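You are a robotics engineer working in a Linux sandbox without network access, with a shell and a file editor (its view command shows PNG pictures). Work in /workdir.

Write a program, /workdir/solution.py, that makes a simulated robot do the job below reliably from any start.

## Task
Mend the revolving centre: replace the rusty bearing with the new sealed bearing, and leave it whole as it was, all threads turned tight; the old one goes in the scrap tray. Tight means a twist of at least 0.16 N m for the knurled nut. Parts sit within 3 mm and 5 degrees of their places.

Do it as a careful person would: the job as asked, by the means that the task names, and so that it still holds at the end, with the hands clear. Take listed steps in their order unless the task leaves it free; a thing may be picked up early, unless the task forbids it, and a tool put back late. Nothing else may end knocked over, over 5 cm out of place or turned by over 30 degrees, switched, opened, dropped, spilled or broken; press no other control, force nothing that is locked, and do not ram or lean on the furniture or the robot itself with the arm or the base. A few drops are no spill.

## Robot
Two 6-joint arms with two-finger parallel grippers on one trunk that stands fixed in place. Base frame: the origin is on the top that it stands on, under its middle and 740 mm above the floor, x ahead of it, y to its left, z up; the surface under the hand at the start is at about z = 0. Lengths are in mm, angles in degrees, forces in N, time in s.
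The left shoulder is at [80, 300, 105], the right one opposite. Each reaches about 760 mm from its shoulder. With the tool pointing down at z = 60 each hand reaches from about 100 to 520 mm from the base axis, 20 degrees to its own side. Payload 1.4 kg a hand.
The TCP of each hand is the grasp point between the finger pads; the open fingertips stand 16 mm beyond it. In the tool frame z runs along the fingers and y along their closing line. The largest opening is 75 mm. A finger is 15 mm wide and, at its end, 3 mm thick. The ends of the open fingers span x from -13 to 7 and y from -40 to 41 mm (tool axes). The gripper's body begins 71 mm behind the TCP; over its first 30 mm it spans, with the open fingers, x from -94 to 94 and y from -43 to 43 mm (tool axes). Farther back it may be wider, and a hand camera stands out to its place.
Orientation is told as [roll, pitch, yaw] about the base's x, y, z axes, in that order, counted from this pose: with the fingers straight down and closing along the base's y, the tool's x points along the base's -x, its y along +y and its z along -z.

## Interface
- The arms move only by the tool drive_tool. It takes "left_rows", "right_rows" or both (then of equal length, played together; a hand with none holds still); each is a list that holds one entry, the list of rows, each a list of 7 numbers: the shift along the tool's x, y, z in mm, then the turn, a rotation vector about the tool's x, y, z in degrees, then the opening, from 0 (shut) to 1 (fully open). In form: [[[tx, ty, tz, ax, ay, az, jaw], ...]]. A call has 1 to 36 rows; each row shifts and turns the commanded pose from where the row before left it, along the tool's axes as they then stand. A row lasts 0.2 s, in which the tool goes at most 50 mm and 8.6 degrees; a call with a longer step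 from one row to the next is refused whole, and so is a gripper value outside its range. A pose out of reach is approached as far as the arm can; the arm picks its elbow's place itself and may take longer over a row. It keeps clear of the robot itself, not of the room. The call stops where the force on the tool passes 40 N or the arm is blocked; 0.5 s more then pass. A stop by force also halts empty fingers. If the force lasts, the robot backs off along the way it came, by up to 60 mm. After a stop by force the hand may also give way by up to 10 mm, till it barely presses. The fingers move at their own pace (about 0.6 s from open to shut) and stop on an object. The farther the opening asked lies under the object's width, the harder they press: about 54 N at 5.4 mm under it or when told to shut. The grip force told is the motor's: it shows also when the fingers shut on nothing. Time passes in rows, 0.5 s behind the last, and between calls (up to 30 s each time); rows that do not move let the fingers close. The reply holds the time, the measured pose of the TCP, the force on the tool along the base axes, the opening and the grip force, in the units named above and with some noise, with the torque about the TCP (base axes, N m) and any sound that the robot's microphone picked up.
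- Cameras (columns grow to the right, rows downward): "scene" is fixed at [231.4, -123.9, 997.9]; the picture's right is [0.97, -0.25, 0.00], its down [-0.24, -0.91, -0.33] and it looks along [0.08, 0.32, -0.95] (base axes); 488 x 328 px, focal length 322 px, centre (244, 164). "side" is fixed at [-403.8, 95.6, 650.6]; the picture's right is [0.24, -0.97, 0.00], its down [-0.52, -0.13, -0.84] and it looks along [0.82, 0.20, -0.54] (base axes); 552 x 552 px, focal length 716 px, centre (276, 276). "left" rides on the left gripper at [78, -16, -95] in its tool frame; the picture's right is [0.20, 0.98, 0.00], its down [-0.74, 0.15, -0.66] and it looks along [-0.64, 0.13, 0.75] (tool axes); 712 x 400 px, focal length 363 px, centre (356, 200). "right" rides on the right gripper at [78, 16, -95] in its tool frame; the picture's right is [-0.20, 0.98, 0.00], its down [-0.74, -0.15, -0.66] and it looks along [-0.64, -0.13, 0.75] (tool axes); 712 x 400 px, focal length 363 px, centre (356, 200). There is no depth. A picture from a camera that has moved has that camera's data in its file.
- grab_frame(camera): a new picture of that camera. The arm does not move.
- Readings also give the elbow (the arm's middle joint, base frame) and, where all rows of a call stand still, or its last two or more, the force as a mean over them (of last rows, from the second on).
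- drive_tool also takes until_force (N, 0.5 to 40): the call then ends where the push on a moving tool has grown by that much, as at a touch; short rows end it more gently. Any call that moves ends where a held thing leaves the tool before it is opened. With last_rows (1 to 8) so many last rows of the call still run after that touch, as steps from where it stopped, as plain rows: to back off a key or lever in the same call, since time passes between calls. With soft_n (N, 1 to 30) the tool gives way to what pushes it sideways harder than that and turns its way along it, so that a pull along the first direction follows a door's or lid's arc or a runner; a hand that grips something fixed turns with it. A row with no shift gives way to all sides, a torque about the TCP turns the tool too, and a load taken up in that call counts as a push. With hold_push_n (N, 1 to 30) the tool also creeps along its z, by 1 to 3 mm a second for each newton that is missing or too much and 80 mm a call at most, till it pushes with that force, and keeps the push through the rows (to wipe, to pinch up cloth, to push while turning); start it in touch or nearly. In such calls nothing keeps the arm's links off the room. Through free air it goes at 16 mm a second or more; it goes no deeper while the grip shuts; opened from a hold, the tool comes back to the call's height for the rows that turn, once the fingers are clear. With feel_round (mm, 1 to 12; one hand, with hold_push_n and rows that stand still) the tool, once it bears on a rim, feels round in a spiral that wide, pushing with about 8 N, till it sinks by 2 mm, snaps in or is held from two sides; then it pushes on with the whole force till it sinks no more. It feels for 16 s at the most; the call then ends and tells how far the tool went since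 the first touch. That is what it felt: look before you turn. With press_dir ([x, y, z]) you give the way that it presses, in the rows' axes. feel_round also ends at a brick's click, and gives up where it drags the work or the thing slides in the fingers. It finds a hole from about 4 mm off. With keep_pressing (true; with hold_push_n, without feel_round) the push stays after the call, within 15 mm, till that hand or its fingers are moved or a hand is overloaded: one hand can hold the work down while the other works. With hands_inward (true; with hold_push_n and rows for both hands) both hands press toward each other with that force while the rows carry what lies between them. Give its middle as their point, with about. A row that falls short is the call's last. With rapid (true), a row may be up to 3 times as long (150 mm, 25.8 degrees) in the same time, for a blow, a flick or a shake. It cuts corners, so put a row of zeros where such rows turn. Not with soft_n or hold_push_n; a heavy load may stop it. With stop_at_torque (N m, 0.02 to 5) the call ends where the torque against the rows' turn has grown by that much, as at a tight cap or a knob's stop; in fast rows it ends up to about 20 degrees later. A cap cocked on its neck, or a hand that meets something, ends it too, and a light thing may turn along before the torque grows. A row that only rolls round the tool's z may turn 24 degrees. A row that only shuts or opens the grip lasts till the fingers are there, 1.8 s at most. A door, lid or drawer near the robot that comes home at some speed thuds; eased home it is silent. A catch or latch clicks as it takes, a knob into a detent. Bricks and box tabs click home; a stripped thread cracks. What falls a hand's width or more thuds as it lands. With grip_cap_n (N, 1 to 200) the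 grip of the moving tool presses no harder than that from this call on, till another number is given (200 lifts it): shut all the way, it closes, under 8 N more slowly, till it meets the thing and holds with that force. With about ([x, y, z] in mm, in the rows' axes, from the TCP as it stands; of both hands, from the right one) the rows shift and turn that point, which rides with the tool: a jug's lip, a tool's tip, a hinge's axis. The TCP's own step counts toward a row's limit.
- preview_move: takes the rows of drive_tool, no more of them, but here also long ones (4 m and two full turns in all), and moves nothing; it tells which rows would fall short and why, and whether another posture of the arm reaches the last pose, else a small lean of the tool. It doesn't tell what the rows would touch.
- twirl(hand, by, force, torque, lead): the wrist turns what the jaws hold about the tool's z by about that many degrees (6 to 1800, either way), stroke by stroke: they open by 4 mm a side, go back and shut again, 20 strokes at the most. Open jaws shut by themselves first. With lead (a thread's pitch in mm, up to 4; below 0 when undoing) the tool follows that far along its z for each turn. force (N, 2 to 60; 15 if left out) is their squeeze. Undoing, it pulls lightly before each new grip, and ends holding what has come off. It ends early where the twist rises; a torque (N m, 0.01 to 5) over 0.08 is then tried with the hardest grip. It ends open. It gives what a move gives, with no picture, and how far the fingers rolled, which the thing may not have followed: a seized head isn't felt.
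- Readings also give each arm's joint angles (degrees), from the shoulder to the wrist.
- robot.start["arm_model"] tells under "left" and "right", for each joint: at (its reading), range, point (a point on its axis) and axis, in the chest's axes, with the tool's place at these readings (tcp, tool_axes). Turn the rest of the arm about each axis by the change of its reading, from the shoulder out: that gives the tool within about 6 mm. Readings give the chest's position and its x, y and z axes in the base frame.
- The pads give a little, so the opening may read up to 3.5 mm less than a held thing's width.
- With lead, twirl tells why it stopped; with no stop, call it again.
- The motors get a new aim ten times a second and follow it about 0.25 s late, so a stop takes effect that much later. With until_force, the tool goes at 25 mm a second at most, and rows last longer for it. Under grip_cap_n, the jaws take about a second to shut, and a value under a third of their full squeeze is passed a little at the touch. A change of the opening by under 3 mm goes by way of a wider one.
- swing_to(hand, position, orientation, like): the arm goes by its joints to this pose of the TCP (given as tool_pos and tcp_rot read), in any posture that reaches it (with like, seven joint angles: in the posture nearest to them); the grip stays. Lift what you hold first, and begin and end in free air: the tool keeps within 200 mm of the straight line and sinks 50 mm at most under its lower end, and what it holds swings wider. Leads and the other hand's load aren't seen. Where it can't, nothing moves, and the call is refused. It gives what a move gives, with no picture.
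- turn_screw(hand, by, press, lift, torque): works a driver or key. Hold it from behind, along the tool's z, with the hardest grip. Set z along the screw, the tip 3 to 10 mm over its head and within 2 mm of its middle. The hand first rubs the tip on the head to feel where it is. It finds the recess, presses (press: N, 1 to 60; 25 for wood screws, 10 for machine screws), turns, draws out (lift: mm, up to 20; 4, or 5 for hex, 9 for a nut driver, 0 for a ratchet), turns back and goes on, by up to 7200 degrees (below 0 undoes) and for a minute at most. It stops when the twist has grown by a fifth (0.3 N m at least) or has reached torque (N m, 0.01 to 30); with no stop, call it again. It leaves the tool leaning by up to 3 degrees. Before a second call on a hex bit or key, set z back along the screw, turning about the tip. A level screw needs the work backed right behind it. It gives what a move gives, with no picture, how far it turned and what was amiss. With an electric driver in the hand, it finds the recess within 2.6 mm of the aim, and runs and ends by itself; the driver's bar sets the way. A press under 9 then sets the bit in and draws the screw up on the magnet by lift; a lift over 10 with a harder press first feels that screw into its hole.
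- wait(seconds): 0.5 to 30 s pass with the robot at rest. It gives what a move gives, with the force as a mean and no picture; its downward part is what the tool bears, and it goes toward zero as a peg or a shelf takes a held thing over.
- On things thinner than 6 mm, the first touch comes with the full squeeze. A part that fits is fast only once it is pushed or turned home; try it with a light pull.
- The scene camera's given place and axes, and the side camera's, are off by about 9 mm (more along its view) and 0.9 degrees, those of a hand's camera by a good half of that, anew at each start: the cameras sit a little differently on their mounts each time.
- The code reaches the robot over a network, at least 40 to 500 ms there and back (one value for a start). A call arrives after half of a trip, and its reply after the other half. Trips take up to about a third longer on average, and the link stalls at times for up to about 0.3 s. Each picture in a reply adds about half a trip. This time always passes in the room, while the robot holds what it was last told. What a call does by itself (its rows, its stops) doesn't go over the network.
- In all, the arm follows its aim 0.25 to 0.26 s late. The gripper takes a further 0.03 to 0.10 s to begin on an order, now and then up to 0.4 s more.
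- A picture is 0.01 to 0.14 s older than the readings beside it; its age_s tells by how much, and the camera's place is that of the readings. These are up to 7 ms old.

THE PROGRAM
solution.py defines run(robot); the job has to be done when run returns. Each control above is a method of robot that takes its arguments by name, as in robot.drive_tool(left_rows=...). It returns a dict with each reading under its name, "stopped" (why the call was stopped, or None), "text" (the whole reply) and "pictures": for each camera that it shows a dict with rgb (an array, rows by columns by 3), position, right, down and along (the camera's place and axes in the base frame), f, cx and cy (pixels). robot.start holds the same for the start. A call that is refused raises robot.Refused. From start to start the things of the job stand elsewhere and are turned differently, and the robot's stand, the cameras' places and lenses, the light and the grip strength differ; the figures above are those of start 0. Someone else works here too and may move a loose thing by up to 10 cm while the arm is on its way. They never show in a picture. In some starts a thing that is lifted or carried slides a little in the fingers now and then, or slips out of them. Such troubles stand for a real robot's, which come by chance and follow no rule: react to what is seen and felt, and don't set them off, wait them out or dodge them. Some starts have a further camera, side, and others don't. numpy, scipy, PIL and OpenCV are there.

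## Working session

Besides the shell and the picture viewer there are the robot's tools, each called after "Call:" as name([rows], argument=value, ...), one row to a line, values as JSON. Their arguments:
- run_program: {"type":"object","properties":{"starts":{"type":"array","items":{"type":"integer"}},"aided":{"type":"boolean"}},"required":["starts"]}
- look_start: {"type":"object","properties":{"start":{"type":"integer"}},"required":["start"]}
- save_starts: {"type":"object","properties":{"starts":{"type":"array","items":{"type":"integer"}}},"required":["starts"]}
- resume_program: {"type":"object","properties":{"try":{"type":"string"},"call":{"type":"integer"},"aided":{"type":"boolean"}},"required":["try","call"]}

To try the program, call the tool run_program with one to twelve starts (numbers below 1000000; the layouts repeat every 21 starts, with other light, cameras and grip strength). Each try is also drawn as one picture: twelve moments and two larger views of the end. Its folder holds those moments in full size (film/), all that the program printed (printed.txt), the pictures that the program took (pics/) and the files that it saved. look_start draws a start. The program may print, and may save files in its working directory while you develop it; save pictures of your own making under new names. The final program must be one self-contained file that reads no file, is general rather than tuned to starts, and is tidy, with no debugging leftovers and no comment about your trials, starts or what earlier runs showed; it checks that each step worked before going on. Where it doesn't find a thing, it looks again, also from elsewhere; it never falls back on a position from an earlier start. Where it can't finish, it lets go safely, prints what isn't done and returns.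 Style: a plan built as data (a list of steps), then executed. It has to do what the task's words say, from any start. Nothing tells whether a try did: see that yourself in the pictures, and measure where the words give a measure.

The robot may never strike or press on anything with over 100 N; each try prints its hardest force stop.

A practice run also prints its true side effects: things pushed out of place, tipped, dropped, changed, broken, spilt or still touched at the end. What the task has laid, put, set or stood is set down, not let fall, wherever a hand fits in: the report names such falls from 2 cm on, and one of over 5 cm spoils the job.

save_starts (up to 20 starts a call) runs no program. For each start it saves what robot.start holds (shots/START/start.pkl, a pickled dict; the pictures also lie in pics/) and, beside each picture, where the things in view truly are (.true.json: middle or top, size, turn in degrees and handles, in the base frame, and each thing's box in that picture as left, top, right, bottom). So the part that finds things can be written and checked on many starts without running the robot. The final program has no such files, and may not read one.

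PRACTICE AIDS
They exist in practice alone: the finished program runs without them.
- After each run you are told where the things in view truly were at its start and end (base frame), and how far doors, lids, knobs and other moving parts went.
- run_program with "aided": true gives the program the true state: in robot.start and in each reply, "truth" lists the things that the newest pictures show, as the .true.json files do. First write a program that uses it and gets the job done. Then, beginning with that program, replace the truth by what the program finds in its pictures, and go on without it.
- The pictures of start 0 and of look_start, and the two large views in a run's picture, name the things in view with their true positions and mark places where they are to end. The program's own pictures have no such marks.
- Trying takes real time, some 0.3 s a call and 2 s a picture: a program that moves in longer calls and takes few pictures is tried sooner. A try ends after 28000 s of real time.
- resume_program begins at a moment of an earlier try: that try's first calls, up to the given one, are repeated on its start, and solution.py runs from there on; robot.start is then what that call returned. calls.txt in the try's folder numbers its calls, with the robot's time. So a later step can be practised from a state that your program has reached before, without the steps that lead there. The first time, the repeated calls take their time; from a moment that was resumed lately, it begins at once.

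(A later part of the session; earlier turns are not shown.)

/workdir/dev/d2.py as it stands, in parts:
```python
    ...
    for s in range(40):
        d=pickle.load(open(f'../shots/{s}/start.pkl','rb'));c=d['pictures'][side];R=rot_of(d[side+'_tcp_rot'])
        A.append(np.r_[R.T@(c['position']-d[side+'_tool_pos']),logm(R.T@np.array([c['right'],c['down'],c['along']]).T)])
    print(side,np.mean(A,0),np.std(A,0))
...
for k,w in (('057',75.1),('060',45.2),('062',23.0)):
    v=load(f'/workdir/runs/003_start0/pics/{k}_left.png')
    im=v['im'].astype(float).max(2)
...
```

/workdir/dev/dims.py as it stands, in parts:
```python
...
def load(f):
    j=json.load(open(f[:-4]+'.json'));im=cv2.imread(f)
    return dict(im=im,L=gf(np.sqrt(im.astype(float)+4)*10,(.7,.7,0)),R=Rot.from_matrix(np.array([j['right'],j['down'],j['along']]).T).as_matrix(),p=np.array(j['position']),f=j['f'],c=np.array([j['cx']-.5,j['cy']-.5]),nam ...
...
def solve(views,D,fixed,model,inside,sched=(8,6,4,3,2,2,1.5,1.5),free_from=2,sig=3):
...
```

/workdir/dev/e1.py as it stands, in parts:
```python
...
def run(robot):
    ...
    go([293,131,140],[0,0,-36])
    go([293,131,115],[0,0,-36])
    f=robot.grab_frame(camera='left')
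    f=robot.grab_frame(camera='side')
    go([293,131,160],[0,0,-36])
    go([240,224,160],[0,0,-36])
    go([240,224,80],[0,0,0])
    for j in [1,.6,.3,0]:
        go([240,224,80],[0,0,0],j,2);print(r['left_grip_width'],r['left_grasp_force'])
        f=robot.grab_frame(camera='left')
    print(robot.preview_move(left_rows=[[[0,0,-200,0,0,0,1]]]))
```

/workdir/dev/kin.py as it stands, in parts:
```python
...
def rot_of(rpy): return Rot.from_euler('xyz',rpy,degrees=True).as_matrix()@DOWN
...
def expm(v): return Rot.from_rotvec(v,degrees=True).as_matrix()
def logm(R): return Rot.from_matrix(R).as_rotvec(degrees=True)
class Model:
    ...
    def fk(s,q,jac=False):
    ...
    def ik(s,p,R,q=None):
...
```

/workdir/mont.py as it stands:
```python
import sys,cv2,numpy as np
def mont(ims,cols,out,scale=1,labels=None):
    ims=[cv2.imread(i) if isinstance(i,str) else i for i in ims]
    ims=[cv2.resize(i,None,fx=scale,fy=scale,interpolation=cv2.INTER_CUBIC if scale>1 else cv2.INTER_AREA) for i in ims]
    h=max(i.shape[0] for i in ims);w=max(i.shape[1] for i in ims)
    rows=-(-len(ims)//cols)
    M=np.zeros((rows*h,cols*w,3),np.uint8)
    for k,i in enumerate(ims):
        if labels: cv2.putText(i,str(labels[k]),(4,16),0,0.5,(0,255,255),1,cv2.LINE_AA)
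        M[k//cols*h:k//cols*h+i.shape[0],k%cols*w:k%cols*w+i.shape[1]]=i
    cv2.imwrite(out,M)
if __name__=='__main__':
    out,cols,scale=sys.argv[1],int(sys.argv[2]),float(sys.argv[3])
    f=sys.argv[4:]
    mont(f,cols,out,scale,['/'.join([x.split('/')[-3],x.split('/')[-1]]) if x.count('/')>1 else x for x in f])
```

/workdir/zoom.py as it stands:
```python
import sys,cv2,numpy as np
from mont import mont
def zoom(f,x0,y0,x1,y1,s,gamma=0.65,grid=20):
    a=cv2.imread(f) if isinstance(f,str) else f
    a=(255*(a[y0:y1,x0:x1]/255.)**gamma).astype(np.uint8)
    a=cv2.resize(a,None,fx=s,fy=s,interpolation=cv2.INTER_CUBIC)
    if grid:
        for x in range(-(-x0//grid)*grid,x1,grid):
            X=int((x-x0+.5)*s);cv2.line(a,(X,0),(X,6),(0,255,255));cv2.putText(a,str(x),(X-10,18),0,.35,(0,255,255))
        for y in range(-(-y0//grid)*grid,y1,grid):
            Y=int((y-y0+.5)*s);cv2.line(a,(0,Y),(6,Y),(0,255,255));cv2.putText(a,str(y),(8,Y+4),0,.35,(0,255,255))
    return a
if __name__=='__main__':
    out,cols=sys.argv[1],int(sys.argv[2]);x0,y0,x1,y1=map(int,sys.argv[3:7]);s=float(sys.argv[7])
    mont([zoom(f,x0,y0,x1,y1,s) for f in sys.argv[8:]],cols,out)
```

View /workdir/v/a.png

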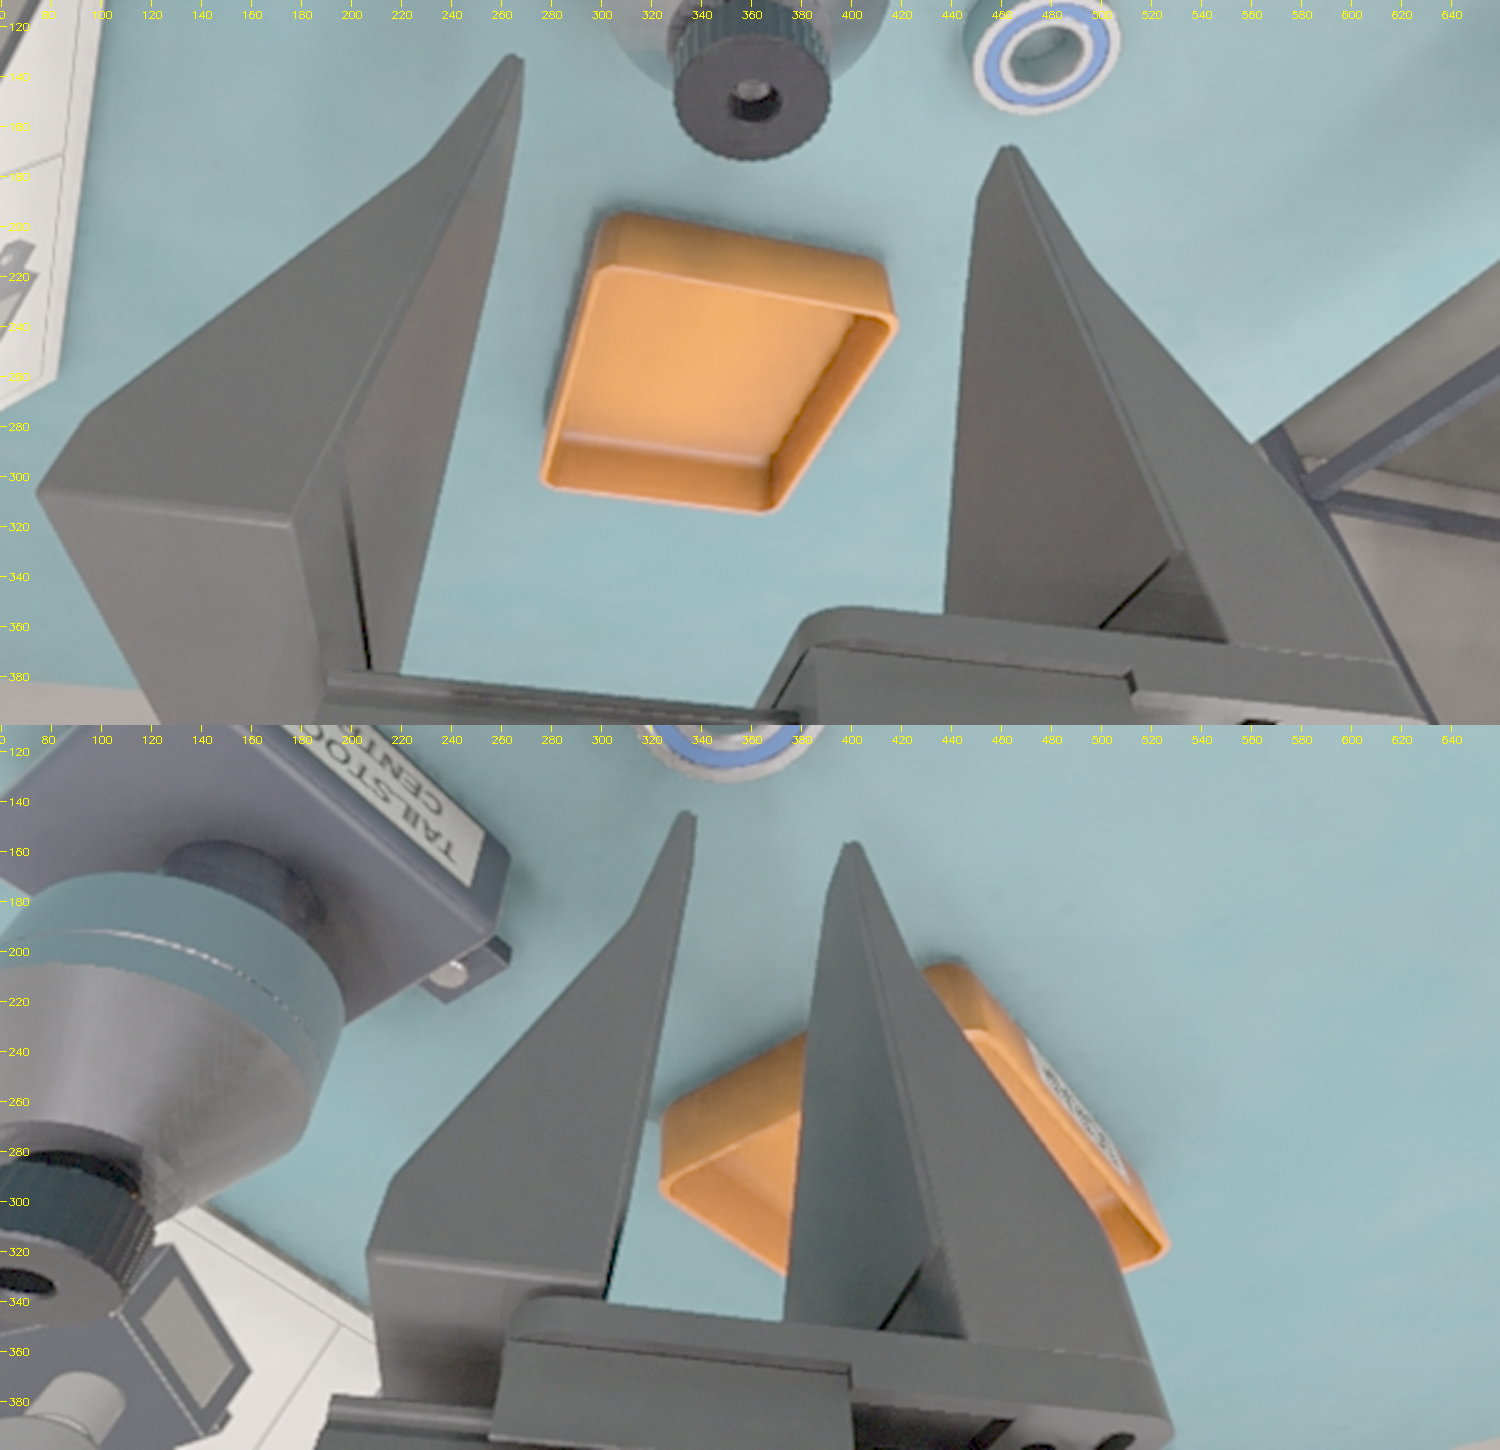

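```bash
cd /workdir; mkdir -p src; cat > src/a_geometry.py <<'E'
"""Replace the rusty bearing of the revolving centre with the sealed one.

Lengths are in mm and angles in degrees. A pose is a 4 x 4 matrix. Things are
found by fitting the edges of their known shapes to the pictures.
"""
import cv2
import numpy as np
from numpy.linalg import inv, norm
from scipy import ndimage
from scipy.spatial.transform import Rotation

# ---------------------------------------------------------------- geometry

UP = np.array([0.0, 0.0, 1.0])
FINGERS_DOWN = np.diag([-1.0, 1.0, -1.0])


def turn(vector):
    """The rotation matrix of a rotation vector."""
    return cv2.Rodrigues(np.radians(np.array(vector, float)))[0]


def turn_vector(axes):
    return Rotation.from_matrix(axes).as_rotvec(degrees=True)


def pose(position=(0, 0, 0), axes=np.eye(3)):
    result = np.eye(4)
    result[:3, :3], result[:3, 3] = axes, position
    return result


def standing(x, y, z=0.0, yaw=0.0):
    return pose((x, y, z), turn((0, 0, yaw)))


def shifted(start, shift):
    return pose(shift) @ start


def carry(by, points):
    return np.asarray(points, float) @ by[:3, :3].T + by[:3, 3]


def heading(vector):
    return np.degrees(np.arctan2(vector[1], vector[0]))


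def wrapped(angle):
    return (angle + 180) % 360 - 180


def angle_between(a, b):
    return np.degrees(np.arctan2(norm(np.cross(a, b)), np.dot(a, b)))


E
cat > src/b_shapes.py <<'E'
# ------------------------------------------------------------------ shapes
# A shape lists its edges as rows of point, tangent and tone. Seen from the eye
# an edge runs anticlockwise round its inner side; the tone tells how that side
# differs from the outer one.

ANY, DARK, BRIGHT, BLUE, NOT_BLUE, NOT_TABLE = range(6)
TONES = np.array([[0, 0, 0], [-0.3, -0.75, -0.6], [0.58, 0.58, 0.58],
                  [-0.8, -0.4, 1.0], [0.8, 0.4, -1.0], [1.1, -1.3, 0.0]])


def line(a, b, count, tone=ANY):
    a, b = np.array(a, float), np.array(b, float)
    share = (np.arange(count)[:, None] + 0.5) / count
    return np.c_[a + share * (b - a), np.tile([*(b - a) / norm(b - a), tone], (count, 1))]


def circle(radius, z, tone=ANY, x=0.0):
    count = int(8 + 2.2 * radius)
    angle = np.arange(count) * 2 * np.pi / count
    cos, sin, one = np.cos(angle), np.sin(angle), np.ones(count)
    return np.c_[x + radius * cos, radius * sin, z * one, -sin, cos, 0 * one, tone * one]


def box_outline(middle, half, radius, eye, tone, spacing=3.5):
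    """The outline of a box whose edges are rounded by the radius."""
    half = np.array(half, float) - radius
    edges = []
    for along, one, other in ((0, 1, 2), (1, 2, 0), (2, 0, 1)):
        axis = np.eye(3)[along]
        for signs in ((1, 1), (1, -1), (-1, 1), (-1, -1)):
            corner = np.zeros(3)
            corner[[one, other]] = signs
            centre = middle + corner * half
            sight = (eye - centre) * (1 - axis)
            if sight[one] * signs[0] * sight[other] * signs[1] >= 0:
                continue
            out = np.zeros(3)
            out[[one, other]] = np.abs(sight[[other, one]]) * signs / norm(sight)
            way = axis * half * np.sign(sight[one] * out[other] - sight[other] * out[one])
            centre = centre + radius * out
            edges.append(line(centre - way, centre + way, int(2 * half[along] / spacing) + 1, tone))
    return edges


class Round:
    """A turned part about its z axis, from the (z, radius) corners of its outside and bore."""

    def __init__(self, outside, bore, rims, flank_tone=ANY):
        self.outside, self.bore = np.array(outside, float), np.array(bore, float)
        self.height, self.radius = self.outside.max(axis=0)
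        self.rims = [circle(*rim) for rim in rims]
        self.flank_tone = flank_tone

    def holds(self, points, margin=0.0):
        radius, z = np.hypot(points[..., 0], points[..., 1]), points[..., 2]
        return ((z > self.outside[0, 0] - margin) & (z < self.height + margin)
                & (radius < np.interp(z, *self.outside.T) + margin)
                & (radius >= np.interp(z, *self.bore.T) - margin))

    def edges(self, eye):
        edges = list(self.rims)
        for (z0, r0), (z1, r1) in zip(self.outside, self.outside[1:]):
            if z1 - z0 < 5:
                continue
            cos = (r0 + (r1 - r0) * (eye[2] - z0) / (z1 - z0)) / (norm(eye[:2]) + 1e-9)
            if abs(cos) < 0.95:
                for side in (1, -1):
                    angle = np.arctan2(eye[1], eye[0]) + side * np.arccos(cos)
                    out = np.array([np.cos(angle), np.sin(angle), 0])
                    ends = [r0 * out + z0 * UP, r1 * out + z1 * UP][::side]
                    edges.append(line(*ends, int((z1 - z0) / 3), self.flank_tone))
        return np.vstack(edges)


class Foot:
    """The centre's block, with a bolted lug at each end."""
    BLOCK, ROUNDING = np.array([40.0, 33.0, 15.0]), 2.5
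    LUGS = np.array([62.0, 12.0, 3.0])
    BOLT_X, BOLT_RADIUS, BOLT_TOP = 52.0, 4.7, 9.0

    def holds(self, points, margin=0.0):
        beyond = np.abs(points - self.BLOCK[2] * UP) - (self.BLOCK - self.ROUNDING)
        return ((norm(np.maximum(beyond, 0), axis=-1) < self.ROUNDING + margin)
                | (np.abs(points - self.LUGS[2] * UP) < self.LUGS + margin).all(axis=-1))

    def edges(self, eye):
        return np.vstack(
            box_outline(self.BLOCK[2] * UP, self.BLOCK, self.ROUNDING, eye, DARK)
            + box_outline(self.LUGS[2] * UP, self.LUGS, 0.3, eye, DARK, 2.5)
            + [circle(self.BOLT_RADIUS, self.BOLT_TOP, BRIGHT, x) for x in (self.BOLT_X, -self.BOLT_X)])


class Stack:
    """Shapes on one axis, each at its height."""

    def __init__(self, *layers):
        self.layers = layers

    def holds(self, points, margin=0.0):
        return np.any([shape.holds(points - z * UP, margin) for shape, z in self.layers], axis=0)

    def edges(self, eye):
        return np.vstack([shape.edges(eye - z * UP) + z * np.eye(7)[2] for shape, z in self.layers])


class Fingers:
    """Both fingers at an opening, in the tool frame."""
    FRONT, TIP, HEEL, SLOPE = 7.0, 16.0, -8.0, 0.9
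    THICKNESS = np.array([(-50.0, 23.0), (-9.5, 8.7), (16.0, 3.0)])

    def __init__(self, opening):
        self.half = opening / 2

    def back(self, z):
        return self.HEEL - self.SLOPE * (self.TIP - z)

    def holds(self, points, margin=0.0):
        x, y, z = points[..., 0], np.abs(points[..., 1]) - self.half, points[..., 2]
        return ((z < self.TIP + margin) & (x < self.FRONT + margin) & (x > self.back(z) - margin)
                & (y > -margin) & (y < np.interp(z, *self.THICKNESS.T) + margin))

    def outline(self, side):
        corners = [(self.FRONT, self.half + thickness, z) for z, thickness in self.THICKNESS]
        corners += [(self.FRONT, self.half, self.TIP), (self.HEEL, self.half, self.TIP),
                    (self.back(-25), self.half, -25)]
        return (np.array(corners) * (1, side, 1))[::side]

    def edges(self, eye):
        return np.vstack([line(a, b, int(2 + 3 * np.sqrt(norm(b - a))), DARK) for side in (1, -1)
                          for a, b in zip(self.outline(side), self.outline(side)[1:])])


NUT = Round([(0, 8.5), (5.99, 8.5), (6, 12.75), (16, 12.75)], [(0, 4.3)],
            [(12.75, 16), (12.75, 6), (4.3, 16)])
CONE = Round([(0, 27.5), (21.6, 27.5), (40, 14.4)], [(0, 6)],
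             [(27.5, 0), (27.5, 21.6), (14.4, 40)])
SEALED = Round([(0, 21), (16, 21)], [(0, 10.3)],
               [(21, 16, BRIGHT), (21, 0), (17.7, 16, BLUE), (13.3, 16, NOT_BLUE), (10.3, 16, DARK)])


E
cat > src/c_vision.py <<'E'
# ------------------------------------------------------------------ vision

class Fit:
    """A shape fitted to a picture: its pose in the camera's frame and how well it fits."""

    def __init__(self, guess, placed, information, matched, seen):
        self.guess, self.pose, self.information = guess, placed, information
        self.score = matched / (seen + 10)


class View:
    """One picture, with the means to fit shapes to it.

    A fit varies a guess whose entries are standard normal beforehand; the
    function `place` turns the guess into the shape's pose in the camera's frame.
    """
    DIRECTIONS = 16
    RAY_STEPS = np.r_[0.8, 1.5:40:1.5, 40:150:3]

    def __init__(self, picture):
        self.rgb = np.asarray(picture["rgb"], np.float32)
        self.size = np.array(self.rgb.shape[1::-1])
        self.focal, self.centre = picture["f"], np.array([picture["cx"], picture["cy"]]) - 0.5
        axes = np.column_stack([picture["right"], picture["down"], picture["along"]])
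        self.pose = pose(picture["position"], Rotation.from_matrix(axes).as_matrix())
        level = np.median(self.rgb[: len(self.rgb) // 2, :, 1]) + 4
        image = cv2.GaussianBlur(110 * np.sqrt((self.rgb + 4) / level), (0, 0), 0.7)
        self.slopes = [cv2.Scharr(image, -1, *order, scale=1 / 32) for order in ((1, 0), (0, 1))]
        self.blockers = []
        self.responses = {}

    def pixels(self, points):
        """The pixels of points given in the camera's frame."""
        return self.focal * points[..., :2] / np.maximum(points[..., 2:], 1) + self.centre

    def project(self, points):
        return self.pixels(carry(inv(self.pose), points))

    def on_level(self, pixels, z):
        """Where the rays through the pixels meet the height z."""
        flat = (np.asarray(pixels, float) - self.centre) / self.focal
        rays = flat @ self.pose[:3, :2].T + self.pose[:3, 2]
        return self.pose[:3, 3] + rays * (z - self.pose[2, 3]) / np.minimum(rays[..., 2:], -1e-3)

    def within(self, pixels, border=2):
        return ((pixels >= border) & (pixels <= self.size - 1 - border)).all(axis=-1)

    def visible(self, shape, placed, blockers=()):
        """The shape's edges that neither it nor a blocker hides."""
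        eye = inv(placed)[:3, 3]
        edges = shape.edges(eye)
        rays = eye - edges[:, :3]
        rays /= norm(rays, axis=1, keepdims=True)
        path = edges[:, None, :3] + rays[:, None] * self.RAY_STEPS[:, None]
        hidden = shape.holds(path, -0.05)
        for blocker, where in blockers:
            hidden |= blocker.holds(carry(inv(where) @ placed, path), 1.0)
        return edges[~hidden.any(axis=1)]

    def drawn(self, edges, placed):
        """The pixels of the edges and their inward normals."""
        pixels = self.pixels(carry(placed, edges[:, :3]))
        along = self.pixels(carry(placed, edges[:, :3] + 0.1 * edges[:, 3:6])) - pixels
        return pixels, along[:, ::-1] * (1, -1) / (norm(along, axis=1, keepdims=True) + 1e-9)

    @staticmethod
    def strength(across, along, tones):
        """How much the colour slopes across and along an edge speak for it."""
        plain = norm(across, axis=-1) - norm(along, axis=-1)
        toned = (across * tones).sum(axis=-1) - np.abs((along * tones).sum(axis=-1))
        return np.maximum(np.where(tones.any(axis=-1), toned, plain), 0)

    def nearest_edges(self, pixels, normals, tones, reach):
        """The offset of the picture's edge along each normal, and its strength."""
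        steps = np.arange(-reach - 0.5, reach + 0.6, 0.5)
        where = (pixels[:, None] + normals[:, None] * steps[:, None]).astype(np.float32)
        dx, dy = (cv2.remap(slope, where, None, cv2.INTER_CUBIC) for slope in self.slopes)
        nx, ny, tones = normals[:, :1, None], normals[:, 1:, None], TONES[tones.astype(int), None]
        across = dx * nx + dy * ny
        profile = self.strength(across, 0 * across, tones)
        before, here, after = profile[:, :-2], profile[:, 1:-1], profile[:, 2:]
        strength = self.strength(across, dx * ny - dy * nx, tones)[:, 1:-1]
        strength = strength * ((here >= before) & (here > after))
        offsets = steps[1:-1] + 0.25 * (before - after) / np.minimum(before - 2 * here + after, -1e-6)
        merit = strength / (strength + 4) * np.exp(-(steps[1:-1] / reach) ** 2)
        best = np.arange(len(pixels)), merit.argmax(axis=1)
        return np.clip(offsets[best], -reach, reach), strength[best]

    def response(self, tone, direction):
        """A padded map of how well each pixel suits an edge of that tone and direction."""
        if (tone, direction) not in self.responses:
            angle = 2 * np.pi * direction / self.DIRECTIONS
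            cos, sin, (dx, dy) = float(np.cos(angle)), float(np.sin(angle)), self.slopes
            strength = self.strength(dx * cos + dy * sin, dx * sin - dy * cos, np.float32(TONES[tone]))
            response = cv2.GaussianBlur(strength / (strength + 3), (0, 0), 1.0)
            self.responses[tone, direction] = response
        return self.responses[tone, direction]

    def slide(self, edges, placed, reach):
        """The best shift of the drawn edges within reach pixels, and its merit."""
        pixels, normals = self.drawn(edges, placed)
        directions = np.round(heading(normals.T) / 360 * self.DIRECTIONS).astype(int) % self.DIRECTIONS
        total = np.zeros((2 * reach + 1, 2 * reach + 1), np.float32)
        corners = np.round(pixels).astype(int) - reach
        lows, highs = np.maximum(corners, 0), np.minimum(corners + len(total), self.size)
        for (x, y), (x0, y0), (x1, y1), tone, direction in zip(
                corners.tolist(), lows.tolist(), highs.tolist(), edges[:, 6], directions):
            if x1 > x0 and y1 > y0:
                total[y0 - y:y1 - y, x0 - x:x1 - x] += self.response(int(tone), direction)[y0:y1, x0:x1]
        _, merit, _, best = cv2.minMaxLoc(total)
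        return np.array(best) - reach, merit / max(len(edges), 1)

    def motion(self, points, place, guess):
        """How the points' pixels change with each entry of the guess."""
        here = self.pixels(carry(place(guess), points))
        return np.stack([(self.pixels(carry(place(guess + step), points)) - here) / 1e-3
                         for step in 1e-3 * np.eye(len(guess))], axis=-1)

    def refine(self, shape, place, guess, reaches=(5, 4, 3, 2, 2, 1.5, 1.5)):
        """Pull the shape's edges onto the picture's."""
        unit = np.eye(len(guess))
        for reach in reaches:
            edges = self.visible(shape, place(guess), self.blockers)
            edges = edges[self.within(self.drawn(edges, place(guess))[0])]
            if len(edges) < 12:
                return Fit(guess, place(guess), 0 * unit, 0, 0)
            pixels, normals = self.drawn(edges, place(guess))
            offsets, strength = self.nearest_edges(pixels, normals, edges[:, 6], reach)
            slope = np.einsum("ni,nik->nk", normals, self.motion(edges[:, :3], place, guess))
            trust, step = strength ** 2 / (strength ** 2 + 9), np.zeros(len(guess))
            for scale in (reach, reach / 2, reach / 3, reach / 4):
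                weights = 2 * trust / (1 + ((offsets - slope @ step) / scale) ** 2)
                information = slope.T @ (weights[:, None] * slope)
                step = np.linalg.solve(information + unit, slope.T @ (weights * offsets) - guess)
            guess = guess + step
        matched = (np.abs(offsets - slope @ step) < 0.8) & (strength > 1.2)
        return Fit(guess, place(guess), information, matched.sum(), len(edges))

    def find(self, shape, place, guesses, reach, kept=4):
        """Slide the shape over the picture from each guess, and refine the most promising."""
        trials = []
        for guess in guesses:
            edges = self.visible(shape, place(guess))
            shift, merit = self.slide(edges, place(guess), reach)
            trials.append((merit, guess, edges[::3, :3], shift))
        fits = [self.refine(shape, place, guesses[0])]
        for _, guess, points, shift in sorted(trials, key=lambda trial: -trial[0])[:kept]:
            goal = self.pixels(carry(place(guess), points)) + shift
            for _ in range(3):
                slope = self.motion(points, place, guess).reshape(-1, len(guess)) / 4
                miss = (goal - self.pixels(carry(place(guess), points))).ravel() / 4
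                guess = guess + np.linalg.solve(slope.T @ slope + np.eye(len(guess)), slope.T @ miss - guess)
            fits.append(self.refine(shape, place, guess))
        return max(fits, key=lambda fit: fit.score - 0.003 * fit.guess @ fit.guess)


def scattered(count, spread):
    """Guesses to search from: the expected one, then others with that spread."""
    guesses = np.random.default_rng(0).normal(size=(count, len(spread))) * spread
    guesses[0] = 0
    return guesses


E
cat > dev/lib.py <<'E'
import os;os.environ['OMP_NUM_THREADS']='1'
import sys,json,glob,pickle,time
sys.path[:0]=['/workdir']
for _f in sorted(glob.glob('/workdir/src/*.py')): exec(compile(open(_f).read(),_f,'exec'))
from zoom import zoom,mont
np.set_printoptions(precision=2,suppress=True,linewidth=200)
def pic(f):
    j=json.load(open(f[:-4]+'.json'));j['rgb']=cv2.imread(f)[...,::-1].copy();return j
def start(s): return pickle.load(open(f'/workdir/shots/{s}/start.pkl','rb'))
def truth(s): return {t['name']:t for t in json.load(open(f'/workdir/shots/{s}/pics/000_scene.true.json'))['things']}
def overlay(v,items,w=260,h=230,s=2.,label=None):
    pts=[]
    for shape,T in items:
        e=v.visible(shape,T,[b for b in v.blockers if b[0] is not shape]);uv,n=v.drawn(e,T);k=v.within(uv)
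        if k.sum()==0: continue
        d,g=v.nearest_edges(uv[k],n[k],e[k,6],1.5);pts+=list(zip(uv[k],(abs(d)<.8)&(g>1.2)))
    uv=np.array([p[0] for p in pts]) if pts else v.centre[None];c=(uv.min(0)+uv.max(0))/2;W,H=v.size;w=min(w,W);h=min(h,H)
    x0,y0=int(np.clip(c[0]-w/2,0,W-w)),int(np.clip(c[1]-h/2,0,H-h));a=zoom(v.rgb[...,::-1],x0,y0,x0+w,y0+h,s,grid=0)
    for q,ok in pts: cv2.circle(a,tuple(int(z*8) for z in (q-[x0,y0]+.5)*s-.5),6,(0,255,0) if ok else (0,0,255),-1,cv2.LINE_AA,3)
    if label: cv2.putText(a,str(label),(3,14),0,.45,(0,255,255),1,cv2.LINE_AA)
    return a
def bundle(obs,D,build,fixed=(),reaches=(3,3,2,2,1.5,1.5,1.5),sig=3):
    """obs: dicts with view, place, guess, key; build(D,key)->shape. Refines the sizes D with all poses."""
    names=[k for k in D if k not in fixed];D0=dict(D)
    for reach in reaches:
        H=np.eye(len(names))/sig**2;b=-np.array([D[k]-D0[k] for k in names])/sig**2;sc=[]
        for o in obs:
            v,place=o['view'],o['place'];shape=build(D,o.get('key'))
            f=v.refine(shape,place,o['guess'],(reach,reach));g=o['guess']=f.guess;T=f.pose;o['fit']=f;sc.append(f.score)
            eye=inv(T)[:3,3];all_=shape.edges(eye);e=v.visible(shape,T,v.blockers);e=e[v.within(v.drawn(e,T)[0])]
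            uv,n=v.drawn(e,T);d,s=v.nearest_edges(uv,n,e[:,6],reach)
            w=2*s**2/(s**2+9)/(1+(d/reach*3)**2)
            A=np.einsum('ni,nik->nk',n,v.motion(e[:,:3],place,g));B=[]
            from scipy.spatial import cKDTree
            for k in names:
                e2=build({**D,k:D[k]+1e-3},o.get('key')).edges(eye);dist,i=cKDTree(e2).query(e)
                B.append(((v.pixels(carry(T,e2[i,:3]))-uv)*n).sum(1)/1e-3*(dist<.1))
            B=np.array(B).T;K=inv(A.T@(w[:,None]*A)+np.eye(len(g)));C=B.T@(w[:,None]*A)
            H+=B.T@(w[:,None]*B)-C@K@C.T;b+=B.T@(w*d)-C@K@(A.T@(w*d)-g)
        for k,x in zip(names,np.linalg.solve(H,b)): D[k]+=x
    print('score',np.mean(sc).round(3),np.min(sc).round(3),' '.join(f'{k}={D[k]:.2f}({s:.2f})' for k,s in zip(names,np.sqrt(np.diag(inv(H))))))
E
cat > dev/d3.py <<'E'
from lib import *
obs=[]
def add(v,M,w):
    place=lambda g,M=M: inv(pose(M[:3,3]+3.5*g[:3],turn(.4*g[3:])@M[:3,:3]))
    f=v.find(Fingers(w),place,scattered(24,[1,1,1,0,0,0]),25)
    obs.append(dict(view=v,place=place,guess=f.guess,key=w,fit=f));v.responses={};v.rgb=v.rgb.astype(np.uint8)
t=time.time()
for s in range(40):
    d=start(s)
    for side in ('left','right'):
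        v=View(d['pictures'][side]);T=pose(d[side+'_tool_pos'],Rotation.from_euler('xyz',d[side+'_tcp_rot'],degrees=True).as_matrix()@FINGERS_DOWN)
        M=inv(T)@v.pose;add(v,M,d[side+'_grip_width'])
        if s==0 and side=='left': M0=M
print(time.time()-t,np.array([o['fit'].score for o in obs]))
for k,w in (('044',75.1),('060',45.2),('062',23.0),('064',0)): add(View(pic(f'/workdir/runs/003_start0/pics/{k}_left.png')),M0,w)
D=dict(FRONT=7,TIP=16,HEEL=-8,SLOPE=.9,t0=23,z1=-9.5,t1=8.7,t2=3,gap=0)
def build(D,w):
    f=Fingers(w+D['gap']);f.__dict__.update(D);f.THICKNESS=np.array([(-50,D['t0']),(D['z1'],D['t1']),(D['TIP'],D['t2'])]);return f
bundle(obs,D,build,['gap'])
G=np.array([o['guess'] for o in obs])*[3.5,3.5,3.5,.4,.4,.4]
for k in (0,1): print(G[k:80:2].mean(0),G[k:80:2].std(0))
print(G[[0,80,81,82,83]]);print(np.array([o['fit'].score for o in obs]))
worst=np.argsort([o['fit'].score for o in obs[:80]])[:2]
mont([overlay(obs[i]['view'],[(build(D,obs[i]['key']),obs[i]['fit'].pose)],560,270,1.5) for i in [80,82,*worst]],2,'/workdir/v/a.png')
E
cd dev; python3 d3.py
```

```text
21.927711248397827 [0.33 0.37 0.32 0.31 0.3  0.32 0.33 0.3  0.3  0.3  0.3  0.32 0.32 0.26 0.28 0.29 0.32 0.3  0.33 0.32 0.33 0.36 0.26 0.4  0.27 0.33 0.32 0.33 0.28 0.3  0.3  0.41 0.32 0.33 0.29 0.32 0.29 0.36 0.33
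 0.26 0.29 0.33 0.33 0.29 0.29 0.32 0.32 0.32 0.3  0.33 0.33 0.32 0.34 0.33 0.34 0.32 0.34 0.29 0.32 0.36 0.33 0.3  0.35 0.33 0.31 0.31 0.3  0.3  0.33 0.29 0.27 0.31 0.3  0.31 0.34 0.31 0.3  0.36
 0.29 0.32]
score 0.777 0.292 FRONT=6.37(0.38) TIP=16.69(0.38) HEEL=-5.97(0.39) SLOPE=0.76(0.00) t0=23.99(0.16) z1=-10.33(0.38) t1=7.48(0.03) t2=2.68(0.02)
[ 0.12 -0.83 -0.31  0.01  0.08 -0.01] [3.54 3.37 4.69 0.32 0.28 0.2 ]
[-0.6   1.82  1.09  0.03  0.04 -0.01] [4.61 3.09 4.01 0.32 0.26 0.27]
[[  3.22  -4.02  -6.67   0.52  -0.05  -0.1 ]
 [  3.19  -4.    -6.72   0.53  -0.02  -0.09]
 [  3.29  -3.62  -6.5    0.58  -0.07   0.05]
 [  2.62  -2.87  -5.4    0.67  -0.03   0.33]
 [  6.68  -4.7  -10.79   0.67   0.53  -0.05]]
[0.85 0.82 0.82 0.85 0.77 0.82 0.84 0.76 0.8  0.83 0.86 0.86 0.76 0.7  0.38 0.83 0.71 0.75 0.75 0.85 0.75 0.79 0.29 0.77 0.75 0.83 0.84 0.86 0.72 0.85 0.85 0.84 0.71 0.82 0.64 0.77 0.77 0.83 0.73
 0.77 0.69 0.85 0.83 0.83 0.85 0.85 0.78 0.85 0.84 0.71 0.8  0.78 0.85 0.83 0.74 0.75 0.83 0.4  0.71 0.73 0.8  0.85 0.83 0.82 0.77 0.77 0.76 0.86 0.85 0.86 0.68 0.86 0.84 0.84 0.74 0.83 0.62 0.7
 0.75 0.79 0.83 0.79 0.81 0.74]
```

```bash
cd /workdir; sed -i 's/= 7.0, 16.0, -8.0, 0.9/= 6.5, 16.4, -5.9, 0.76/; s/(-50.0, 23.0), (-9.5, 8.7), (16.0, 3.0)/(-50.0, 23.9), (-10.6, 7.5), (16.4, 2.7)/' src/b_shapes.py; sed -i 's/^D=dict.*/D=dict(FRONT=6.5,TIP=16.4,HEEL=-5.9,SLOPE=.76,t0=23.9,z1=-10.6,t1=7.5,t2=2.7,gap=0)/' dev/d3.py; cd dev; python3 d3.py | tail -12
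```

```text
 0.76 0.8 ]
score 0.783 0.417 FRONT=6.58(0.38) TIP=16.39(0.38) HEEL=-5.68(0.39) SLOPE=0.76(0.00) t0=23.88(0.16) z1=-10.61(0.38) t1=7.48(0.03) t2=2.68(0.02)
[ 0.08 -0.66 -0.2   0.    0.08  0.  ] [3.48 3.17 4.71 0.32 0.27 0.2 ]
[-0.49  1.87  0.95  0.04  0.04 -0.01] [4.87 3.13 4.28 0.32 0.25 0.27]
[[  3.47  -4.02  -6.99   0.52  -0.06  -0.1 ]
 [  3.44  -4.02  -7.04   0.52  -0.03  -0.1 ]
 [  3.56  -3.65  -6.8    0.57  -0.09   0.05]
 [  2.86  -2.94  -5.69   0.65  -0.05   0.3 ]
 [  6.76  -4.67 -10.84   0.67   0.52  -0.05]]
[0.85 0.83 0.83 0.86 0.77 0.83 0.85 0.76 0.82 0.83 0.86 0.86 0.76 0.7  0.43 0.83 0.73 0.75 0.76 0.85 0.75 0.8  0.42 0.77 0.76 0.84 0.85 0.86 0.71 0.85 0.85 0.84 0.72 0.83 0.67 0.77 0.77 0.83 0.74
 0.77 0.68 0.85 0.85 0.84 0.84 0.86 0.79 0.85 0.85 0.73 0.82 0.79 0.85 0.85 0.75 0.76 0.43 0.79 0.71 0.74 0.8  0.85 0.82 0.83 0.78 0.77 0.77 0.86 0.85 0.85 0.67 0.86 0.85 0.83 0.74 0.84 0.64 0.69
 0.76 0.79 0.83 0.79 0.81 0.74]
```

View /workdir/v/a.png

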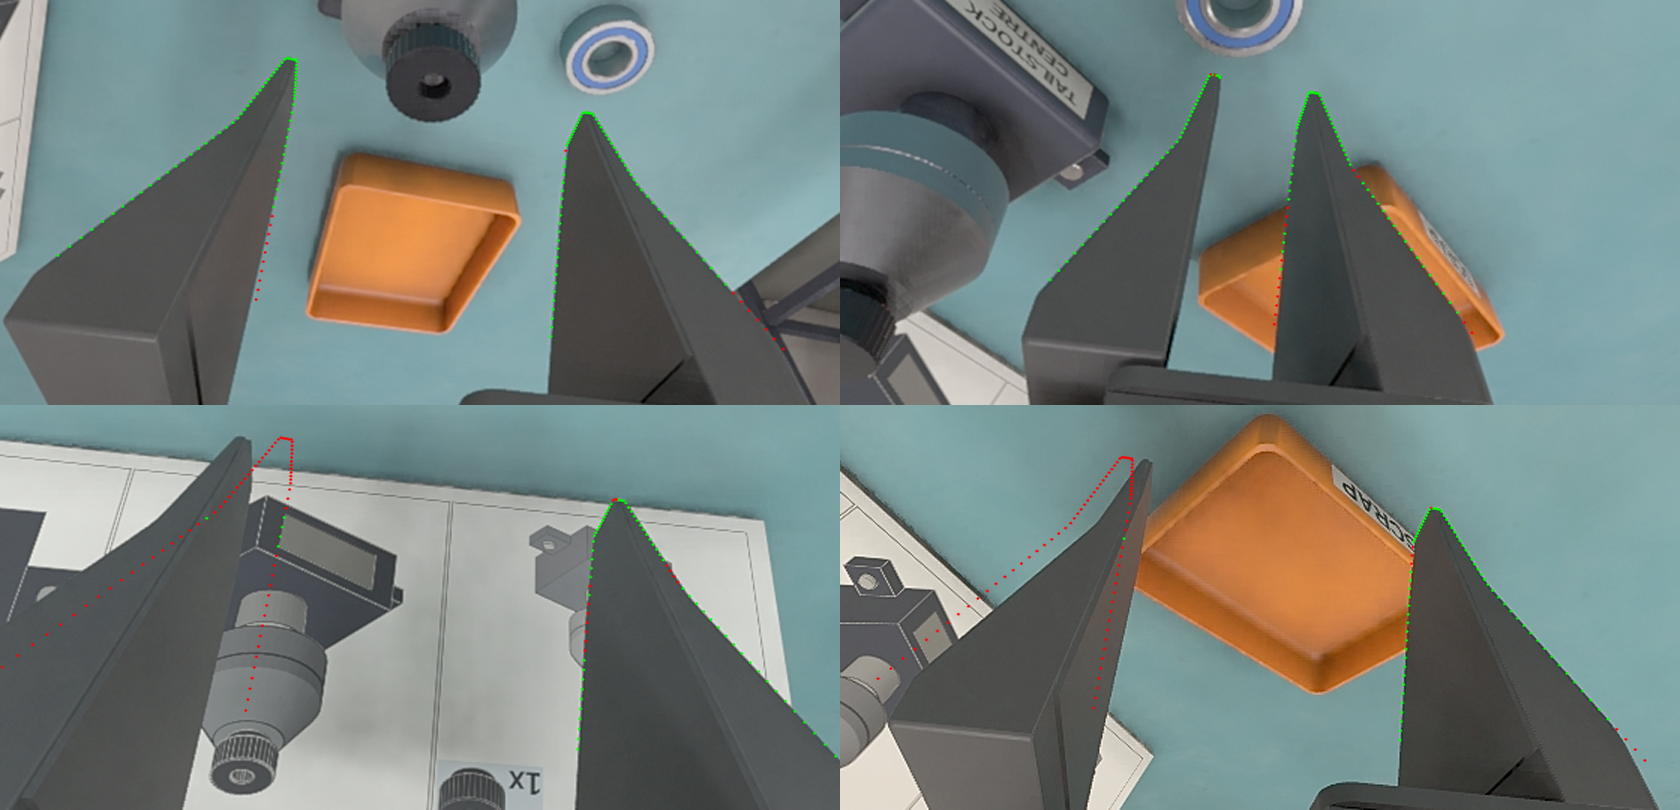

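```bash
cd /workdir; python3 - <<'E'
s=open('src/b_shapes.py').read()
s=s.replace('FRONT, TIP, HEEL, SLOPE = 6.5, 16.4, -5.9, 0.76','FRONT, TIP, HEEL, SLOPE, FLARE = 6.5, 16.4, -5.9, 0.85, 1.5').replace('(self.back(-25), self.half, -25)','(self.back(-25), self.half + self.FLARE, -25)')
open('src/b_shapes.py','w').write(s)
s=open('dev/d3.py').read()
s=s.replace('inv(pose(M[:3,3]+3.5*g[:3],turn(.4*g[3:])@M[:3,:3]))','inv(M@pose(g[:3]*(3.5,3.5,5.5),turn(.4*g[3:])))').replace('scattered(24,[1,1,1,0,0,0]),25','np.outer(np.linspace(-3.5,3.5,25),np.eye(6)[2]),40').replace('SLOPE=.76','SLOPE=.85,FLARE=1.5').replace('3.5,3.5,3.5','3.5,3.5,5.5')
s+='''
for gap in (-1,-.5,0,.5,1):
    print(gap,[(o['view'].refine(build({**D,'gap':gap},o['key']),o['place'],o['guess']).guess*[3.5,3.5,5.5,.4,.4,.4])[:3] for o in obs[80:83]])
'''
open('dev/d3.py','w').write(s)
E
cd dev; python3 d3.py | tail -16; cd ..
cat > dev/e2.py <<'E'
np.set_printoptions(precision=2,suppress=True,linewidth=200)
def run(robot):
    r=robot.start;m=Model(r,'left')
    p=np.array(r['left_tool_pos']);R=rot_of(r['left_tcp_rot'])
    def path(P,tag):
        nonlocal p,R,r
        rows=[]
        for p2,R2 in P:
            rows.append([float(v) for v in (*(R.T@(p2-p)),*logm(R.T@R2),1)]);p,R=p2,R2
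        r=robot.drive_tool(left_rows=[rows])
        qm=m.ik(np.array(r['left_tool_pos']),rot_of(r['left_tcp_rot']))
        if tag: print(tag,'err',r['left_tool_pos']-p,'dq',(qm-m.ik(p,R))[[0,1,3,4,5,6]],'F',r['left_ft_force'],r['t'])
        return r['left_tool_pos']-p
    def go(p2,rpy,tag=None):
        p2=np.array(p2,float);rv=logm(R.T@rot_of(rpy));n=int(max(np.linalg.norm(p2-p)/25,np.linalg.norm(rv)/6))+1
        return path([(p+(p2-p)*k/n,R@expm(rv*k/n)) for k in range(1,n+1)],tag)
    def dither(amp,n,hold):
        q=m.ik(p,R);A=np.array([.9,-1.1,0,1.4,-.8,.8,0])*amp
        P=[m.fk(q+A*(-1)**k*(1-.75*k/n)) for k in range(n) for _ in range(hold)]
        return path(P+[(p,R)],None)
    go([300,280,150],[0,0,0]);T=np.array([265,250,140.])
    for amp,n,hold in [(0,1,1),(1,12,1),(1.5,12,1),(2,16,1),(3,24,1),(1,8,2),(1.5,12,2)]:
        E=[]
        for d in [(15,0,0),(-15,0,0),(0,15,0),(0,-15,0),(0,0,15),(0,0,-15)]:
            go(T+d,[0,0,-14]);go(T,[0,0,-14]);E.append(np.r_[dither(amp,n,hold),r['left_tcp_rot']])
        print(amp,n,hold,np.mean(E,0),np.std(E,0),r['t'])
E
cat dev/kin.py dev/e2.py > solution.py
```

```text
score 0.789 0.452 FRONT=6.53(0.47) TIP=16.09(0.50) HEEL=-5.44(0.48) SLOPE=0.82(0.00) FLARE=0.51(0.05) t0=23.91(0.21) z1=-10.79(0.50) t1=7.55(0.03) t2=2.76(0.02)
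[-0.36 -0.03 -0.05  0.03 -0.07  0.07] [3.25 2.27 7.01 0.29 0.24 0.28]
[ 1.76 -0.48  0.52 -0.01  0.05 -0.07] [3.12 3.34 5.57 0.24 0.23 0.36]
[[ -3.07   1.44  -8.33  -0.01  -0.39  -0.39]
 [ -3.08   1.5   -8.34   0.02  -0.39  -0.39]
 [ -2.81   1.29  -8.36  -0.06  -0.49  -0.33]
 [ -2.67   1.18  -7.24  -0.03  -0.53  -0.31]
 [ -3.36   1.53 -19.72   0.35  -0.39  -0.4 ]]
[0.85 0.82 0.85 0.83 0.77 0.82 0.85 0.76 0.79 0.82 0.84 0.85 0.75 0.69 0.83 0.82 0.69 0.76 0.74 0.85 0.74 0.82 0.74 0.77 0.74 0.85 0.83 0.85 0.69 0.84 0.84 0.83 0.73 0.85 0.64 0.77 0.76 0.84 0.73
 0.76 0.67 0.86 0.85 0.83 0.82 0.84 0.79 0.84 0.83 0.71 0.82 0.8  0.86 0.86 0.73 0.75 0.82 0.83 0.69 0.75 0.79 0.85 0.8  0.82 0.74 0.79 0.73 0.83 0.84 0.86 0.7  0.83 0.85 0.82 0.74 0.84 0.45 0.71
 0.73 0.79 0.83 0.83 0.8  0.76]
-1 [array([-3.03,  1.44, -6.6 ]), array([-3.04,  1.25, -5.49]), array([-2.65,  1.28, -2.42])]
-0.5 [array([-3.06,  1.46, -7.52]), array([-3.13,  1.27, -6.96]), array([-2.85,  1.24, -4.85])]
0 [array([-3.09,  1.47, -8.45]), array([-3.24,  1.27, -8.41]), array([-3.07,  1.21, -7.29])]
0.5 [array([-3.13,  1.5 , -9.37]), array([-3.34,  1.3 , -9.87]), array([-3.27,  1.11, -9.69])]
1 [array([ -3.18,   1.51, -10.29]), array([ -3.4 ,   1.29, -11.33]), array([ -3.5 ,   1.03, -12.13])]
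```

Call:
run_program(starts=[0,1], aided=true)

```text
start 0: the program ran to its end; ended at 235 s after 127 calls; force stops 0; side effects: none; picture: runs/004_start0/film.png
truly, at the start (base frame, mm): sealed bearing middle [240.0, 224.0, 8.0], turned 142.0 degrees; cone head middle [293.0, 131.0, 79.0], turned -135.0 degrees; knurled nut middle [293.0, 131.0, 108.0], turned -135.0 degrees; scrap top [401.0, 318.0, 4.0], turned -132.0 degrees; scrap tray middle [401.0, 318.0, 15.0], turned -132.0 degrees; leaflet middle [518.0, 10.0, 133.0], turned -147.0 degrees
truly, at the end (base frame, mm): sealed bearing middle [240.0, 224.0, 8.0], turned 142.0 degrees; cone head middle [293.0, 131.0, 79.0], turned -135.0 degrees; knurled nut middle [293.0, 131.0, 108.0], turned -135.0 degrees; scrap top [401.0, 318.0, 4.0], turned -132.0 degrees; scrap tray middle [401.0, 318.0, 15.0], turned -132.0 degrees; leaflet middle [518.0, 10.0, 133.0], turned -147.0 degrees
0 1 1 [ -2.88  -1.12  -1.52  -0.6    0.37 -13.97] [2.83 1.41 1.98 0.   0.26 0.24] 18.4
1 12 1 [ -1.38  -0.77  -1.35  -0.27   0.35 -13.92] [0.63 0.55 0.62 0.07 0.16 0.23] 48.1
1.5 12 1 [ -1.65  -0.87  -1.05  -0.15   0.23 -13.87] [0.61 0.69 0.38 0.05 0.05 0.23] 78.1
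2 16 1 [ -0.93  -1.03  -1.92  -0.02   0.23 -13.88] [0.15 0.25 0.39 0.04 0.05 0.23] 112.6
3 24 1 [ -1.03  -1.85  -2.9   -0.02   0.25 -13.85] [0.42 0.36 0.73 0.07 0.05 0.3 ] 156.8
1 8 2 [ -0.83  -1.53  -4.13   0.15   0.17 -13.7 ] [0.14 0.27 0.39 0.05 0.05 0.26] 191.1
1.5 12 2 [ -1.73  -1.63  -4.67   0.03   0.07 -13.73] [0.51 0.43 0.55 0.05 0.09 0.3 ] 235.1

start 1: the program ran to its end; ended at 269 s after 127 calls; force stops 0; side effects: none; picture: runs/004_start1/film.png
truly, at the start (base frame, mm): sealed bearing middle [229.0, 244.0, 8.0], turned 72.0 degrees; cone head middle [364.0, 202.0, 79.0], turned -135.0 degrees; knurled nut middle [364.0, 202.0, 108.0], turned -135.0 degrees; scrap top [460.0, 441.0, 4.0], turned -143.0 degrees; scrap tray middle [460.0, 441.0, 15.0], turned -143.0 degrees; leaflet middle [609.0, 56.0, 133.0], turned -148.0 degrees
truly, at the end (base frame, mm): sealed bearing middle [229.0, 244.0, 8.0], turned 72.0 degrees; cone head middle [364.0, 202.0, 79.0], turned -135.0 degrees; knurled nut middle [364.0, 202.0, 108.0], turned -135.0 degrees; scrap top [460.0, 441.0, 4.0], turned -143.0 degrees; scrap tray middle [460.0, 441.0, 15.0], turned -143.0 degrees; leaflet middle [609.0, 56.0, 133.0], turned -148.0 degrees
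0 1 1 [ -1.4   -1.32  -1.55  -0.52   0.4  -13.72] [2.32 1.3  1.57 0.04 0.23 0.18] 23.6
1 12 1 [ -0.55  -0.58  -0.68  -0.25   0.38 -13.9 ] [0.97 0.47 0.91 0.05 0.2  0.19] 58.0
1.5 12 1 [ -1.47  -0.5   -0.02  -0.12   0.35 -13.83] [0.34 0.23 0.72 0.04 0.11 0.17] 92.5
2 16 1 [ -0.68  -0.73   0.05  -0.18   0.3  -13.87] [0.65 0.39 0.54 0.07 0.1  0.18] 131.9
3 24 1 [ -0.47  -1.05  -0.95  -0.33   0.43 -13.77] [0.34 0.17 0.73 0.07 0.05 0.31] 180.9
1 8 2 [ -1.2   -1.17  -2.3   -0.38   0.52 -13.8 ] [0.21 0.24 0.6  0.04 0.13 0.32] 220.4
1.5 12 2 [ -1.73  -1.65  -2.1   -0.42   0.48 -13.82] [0.36 0.53 0.61 0.04 0.09 0.2 ] 269.2
```

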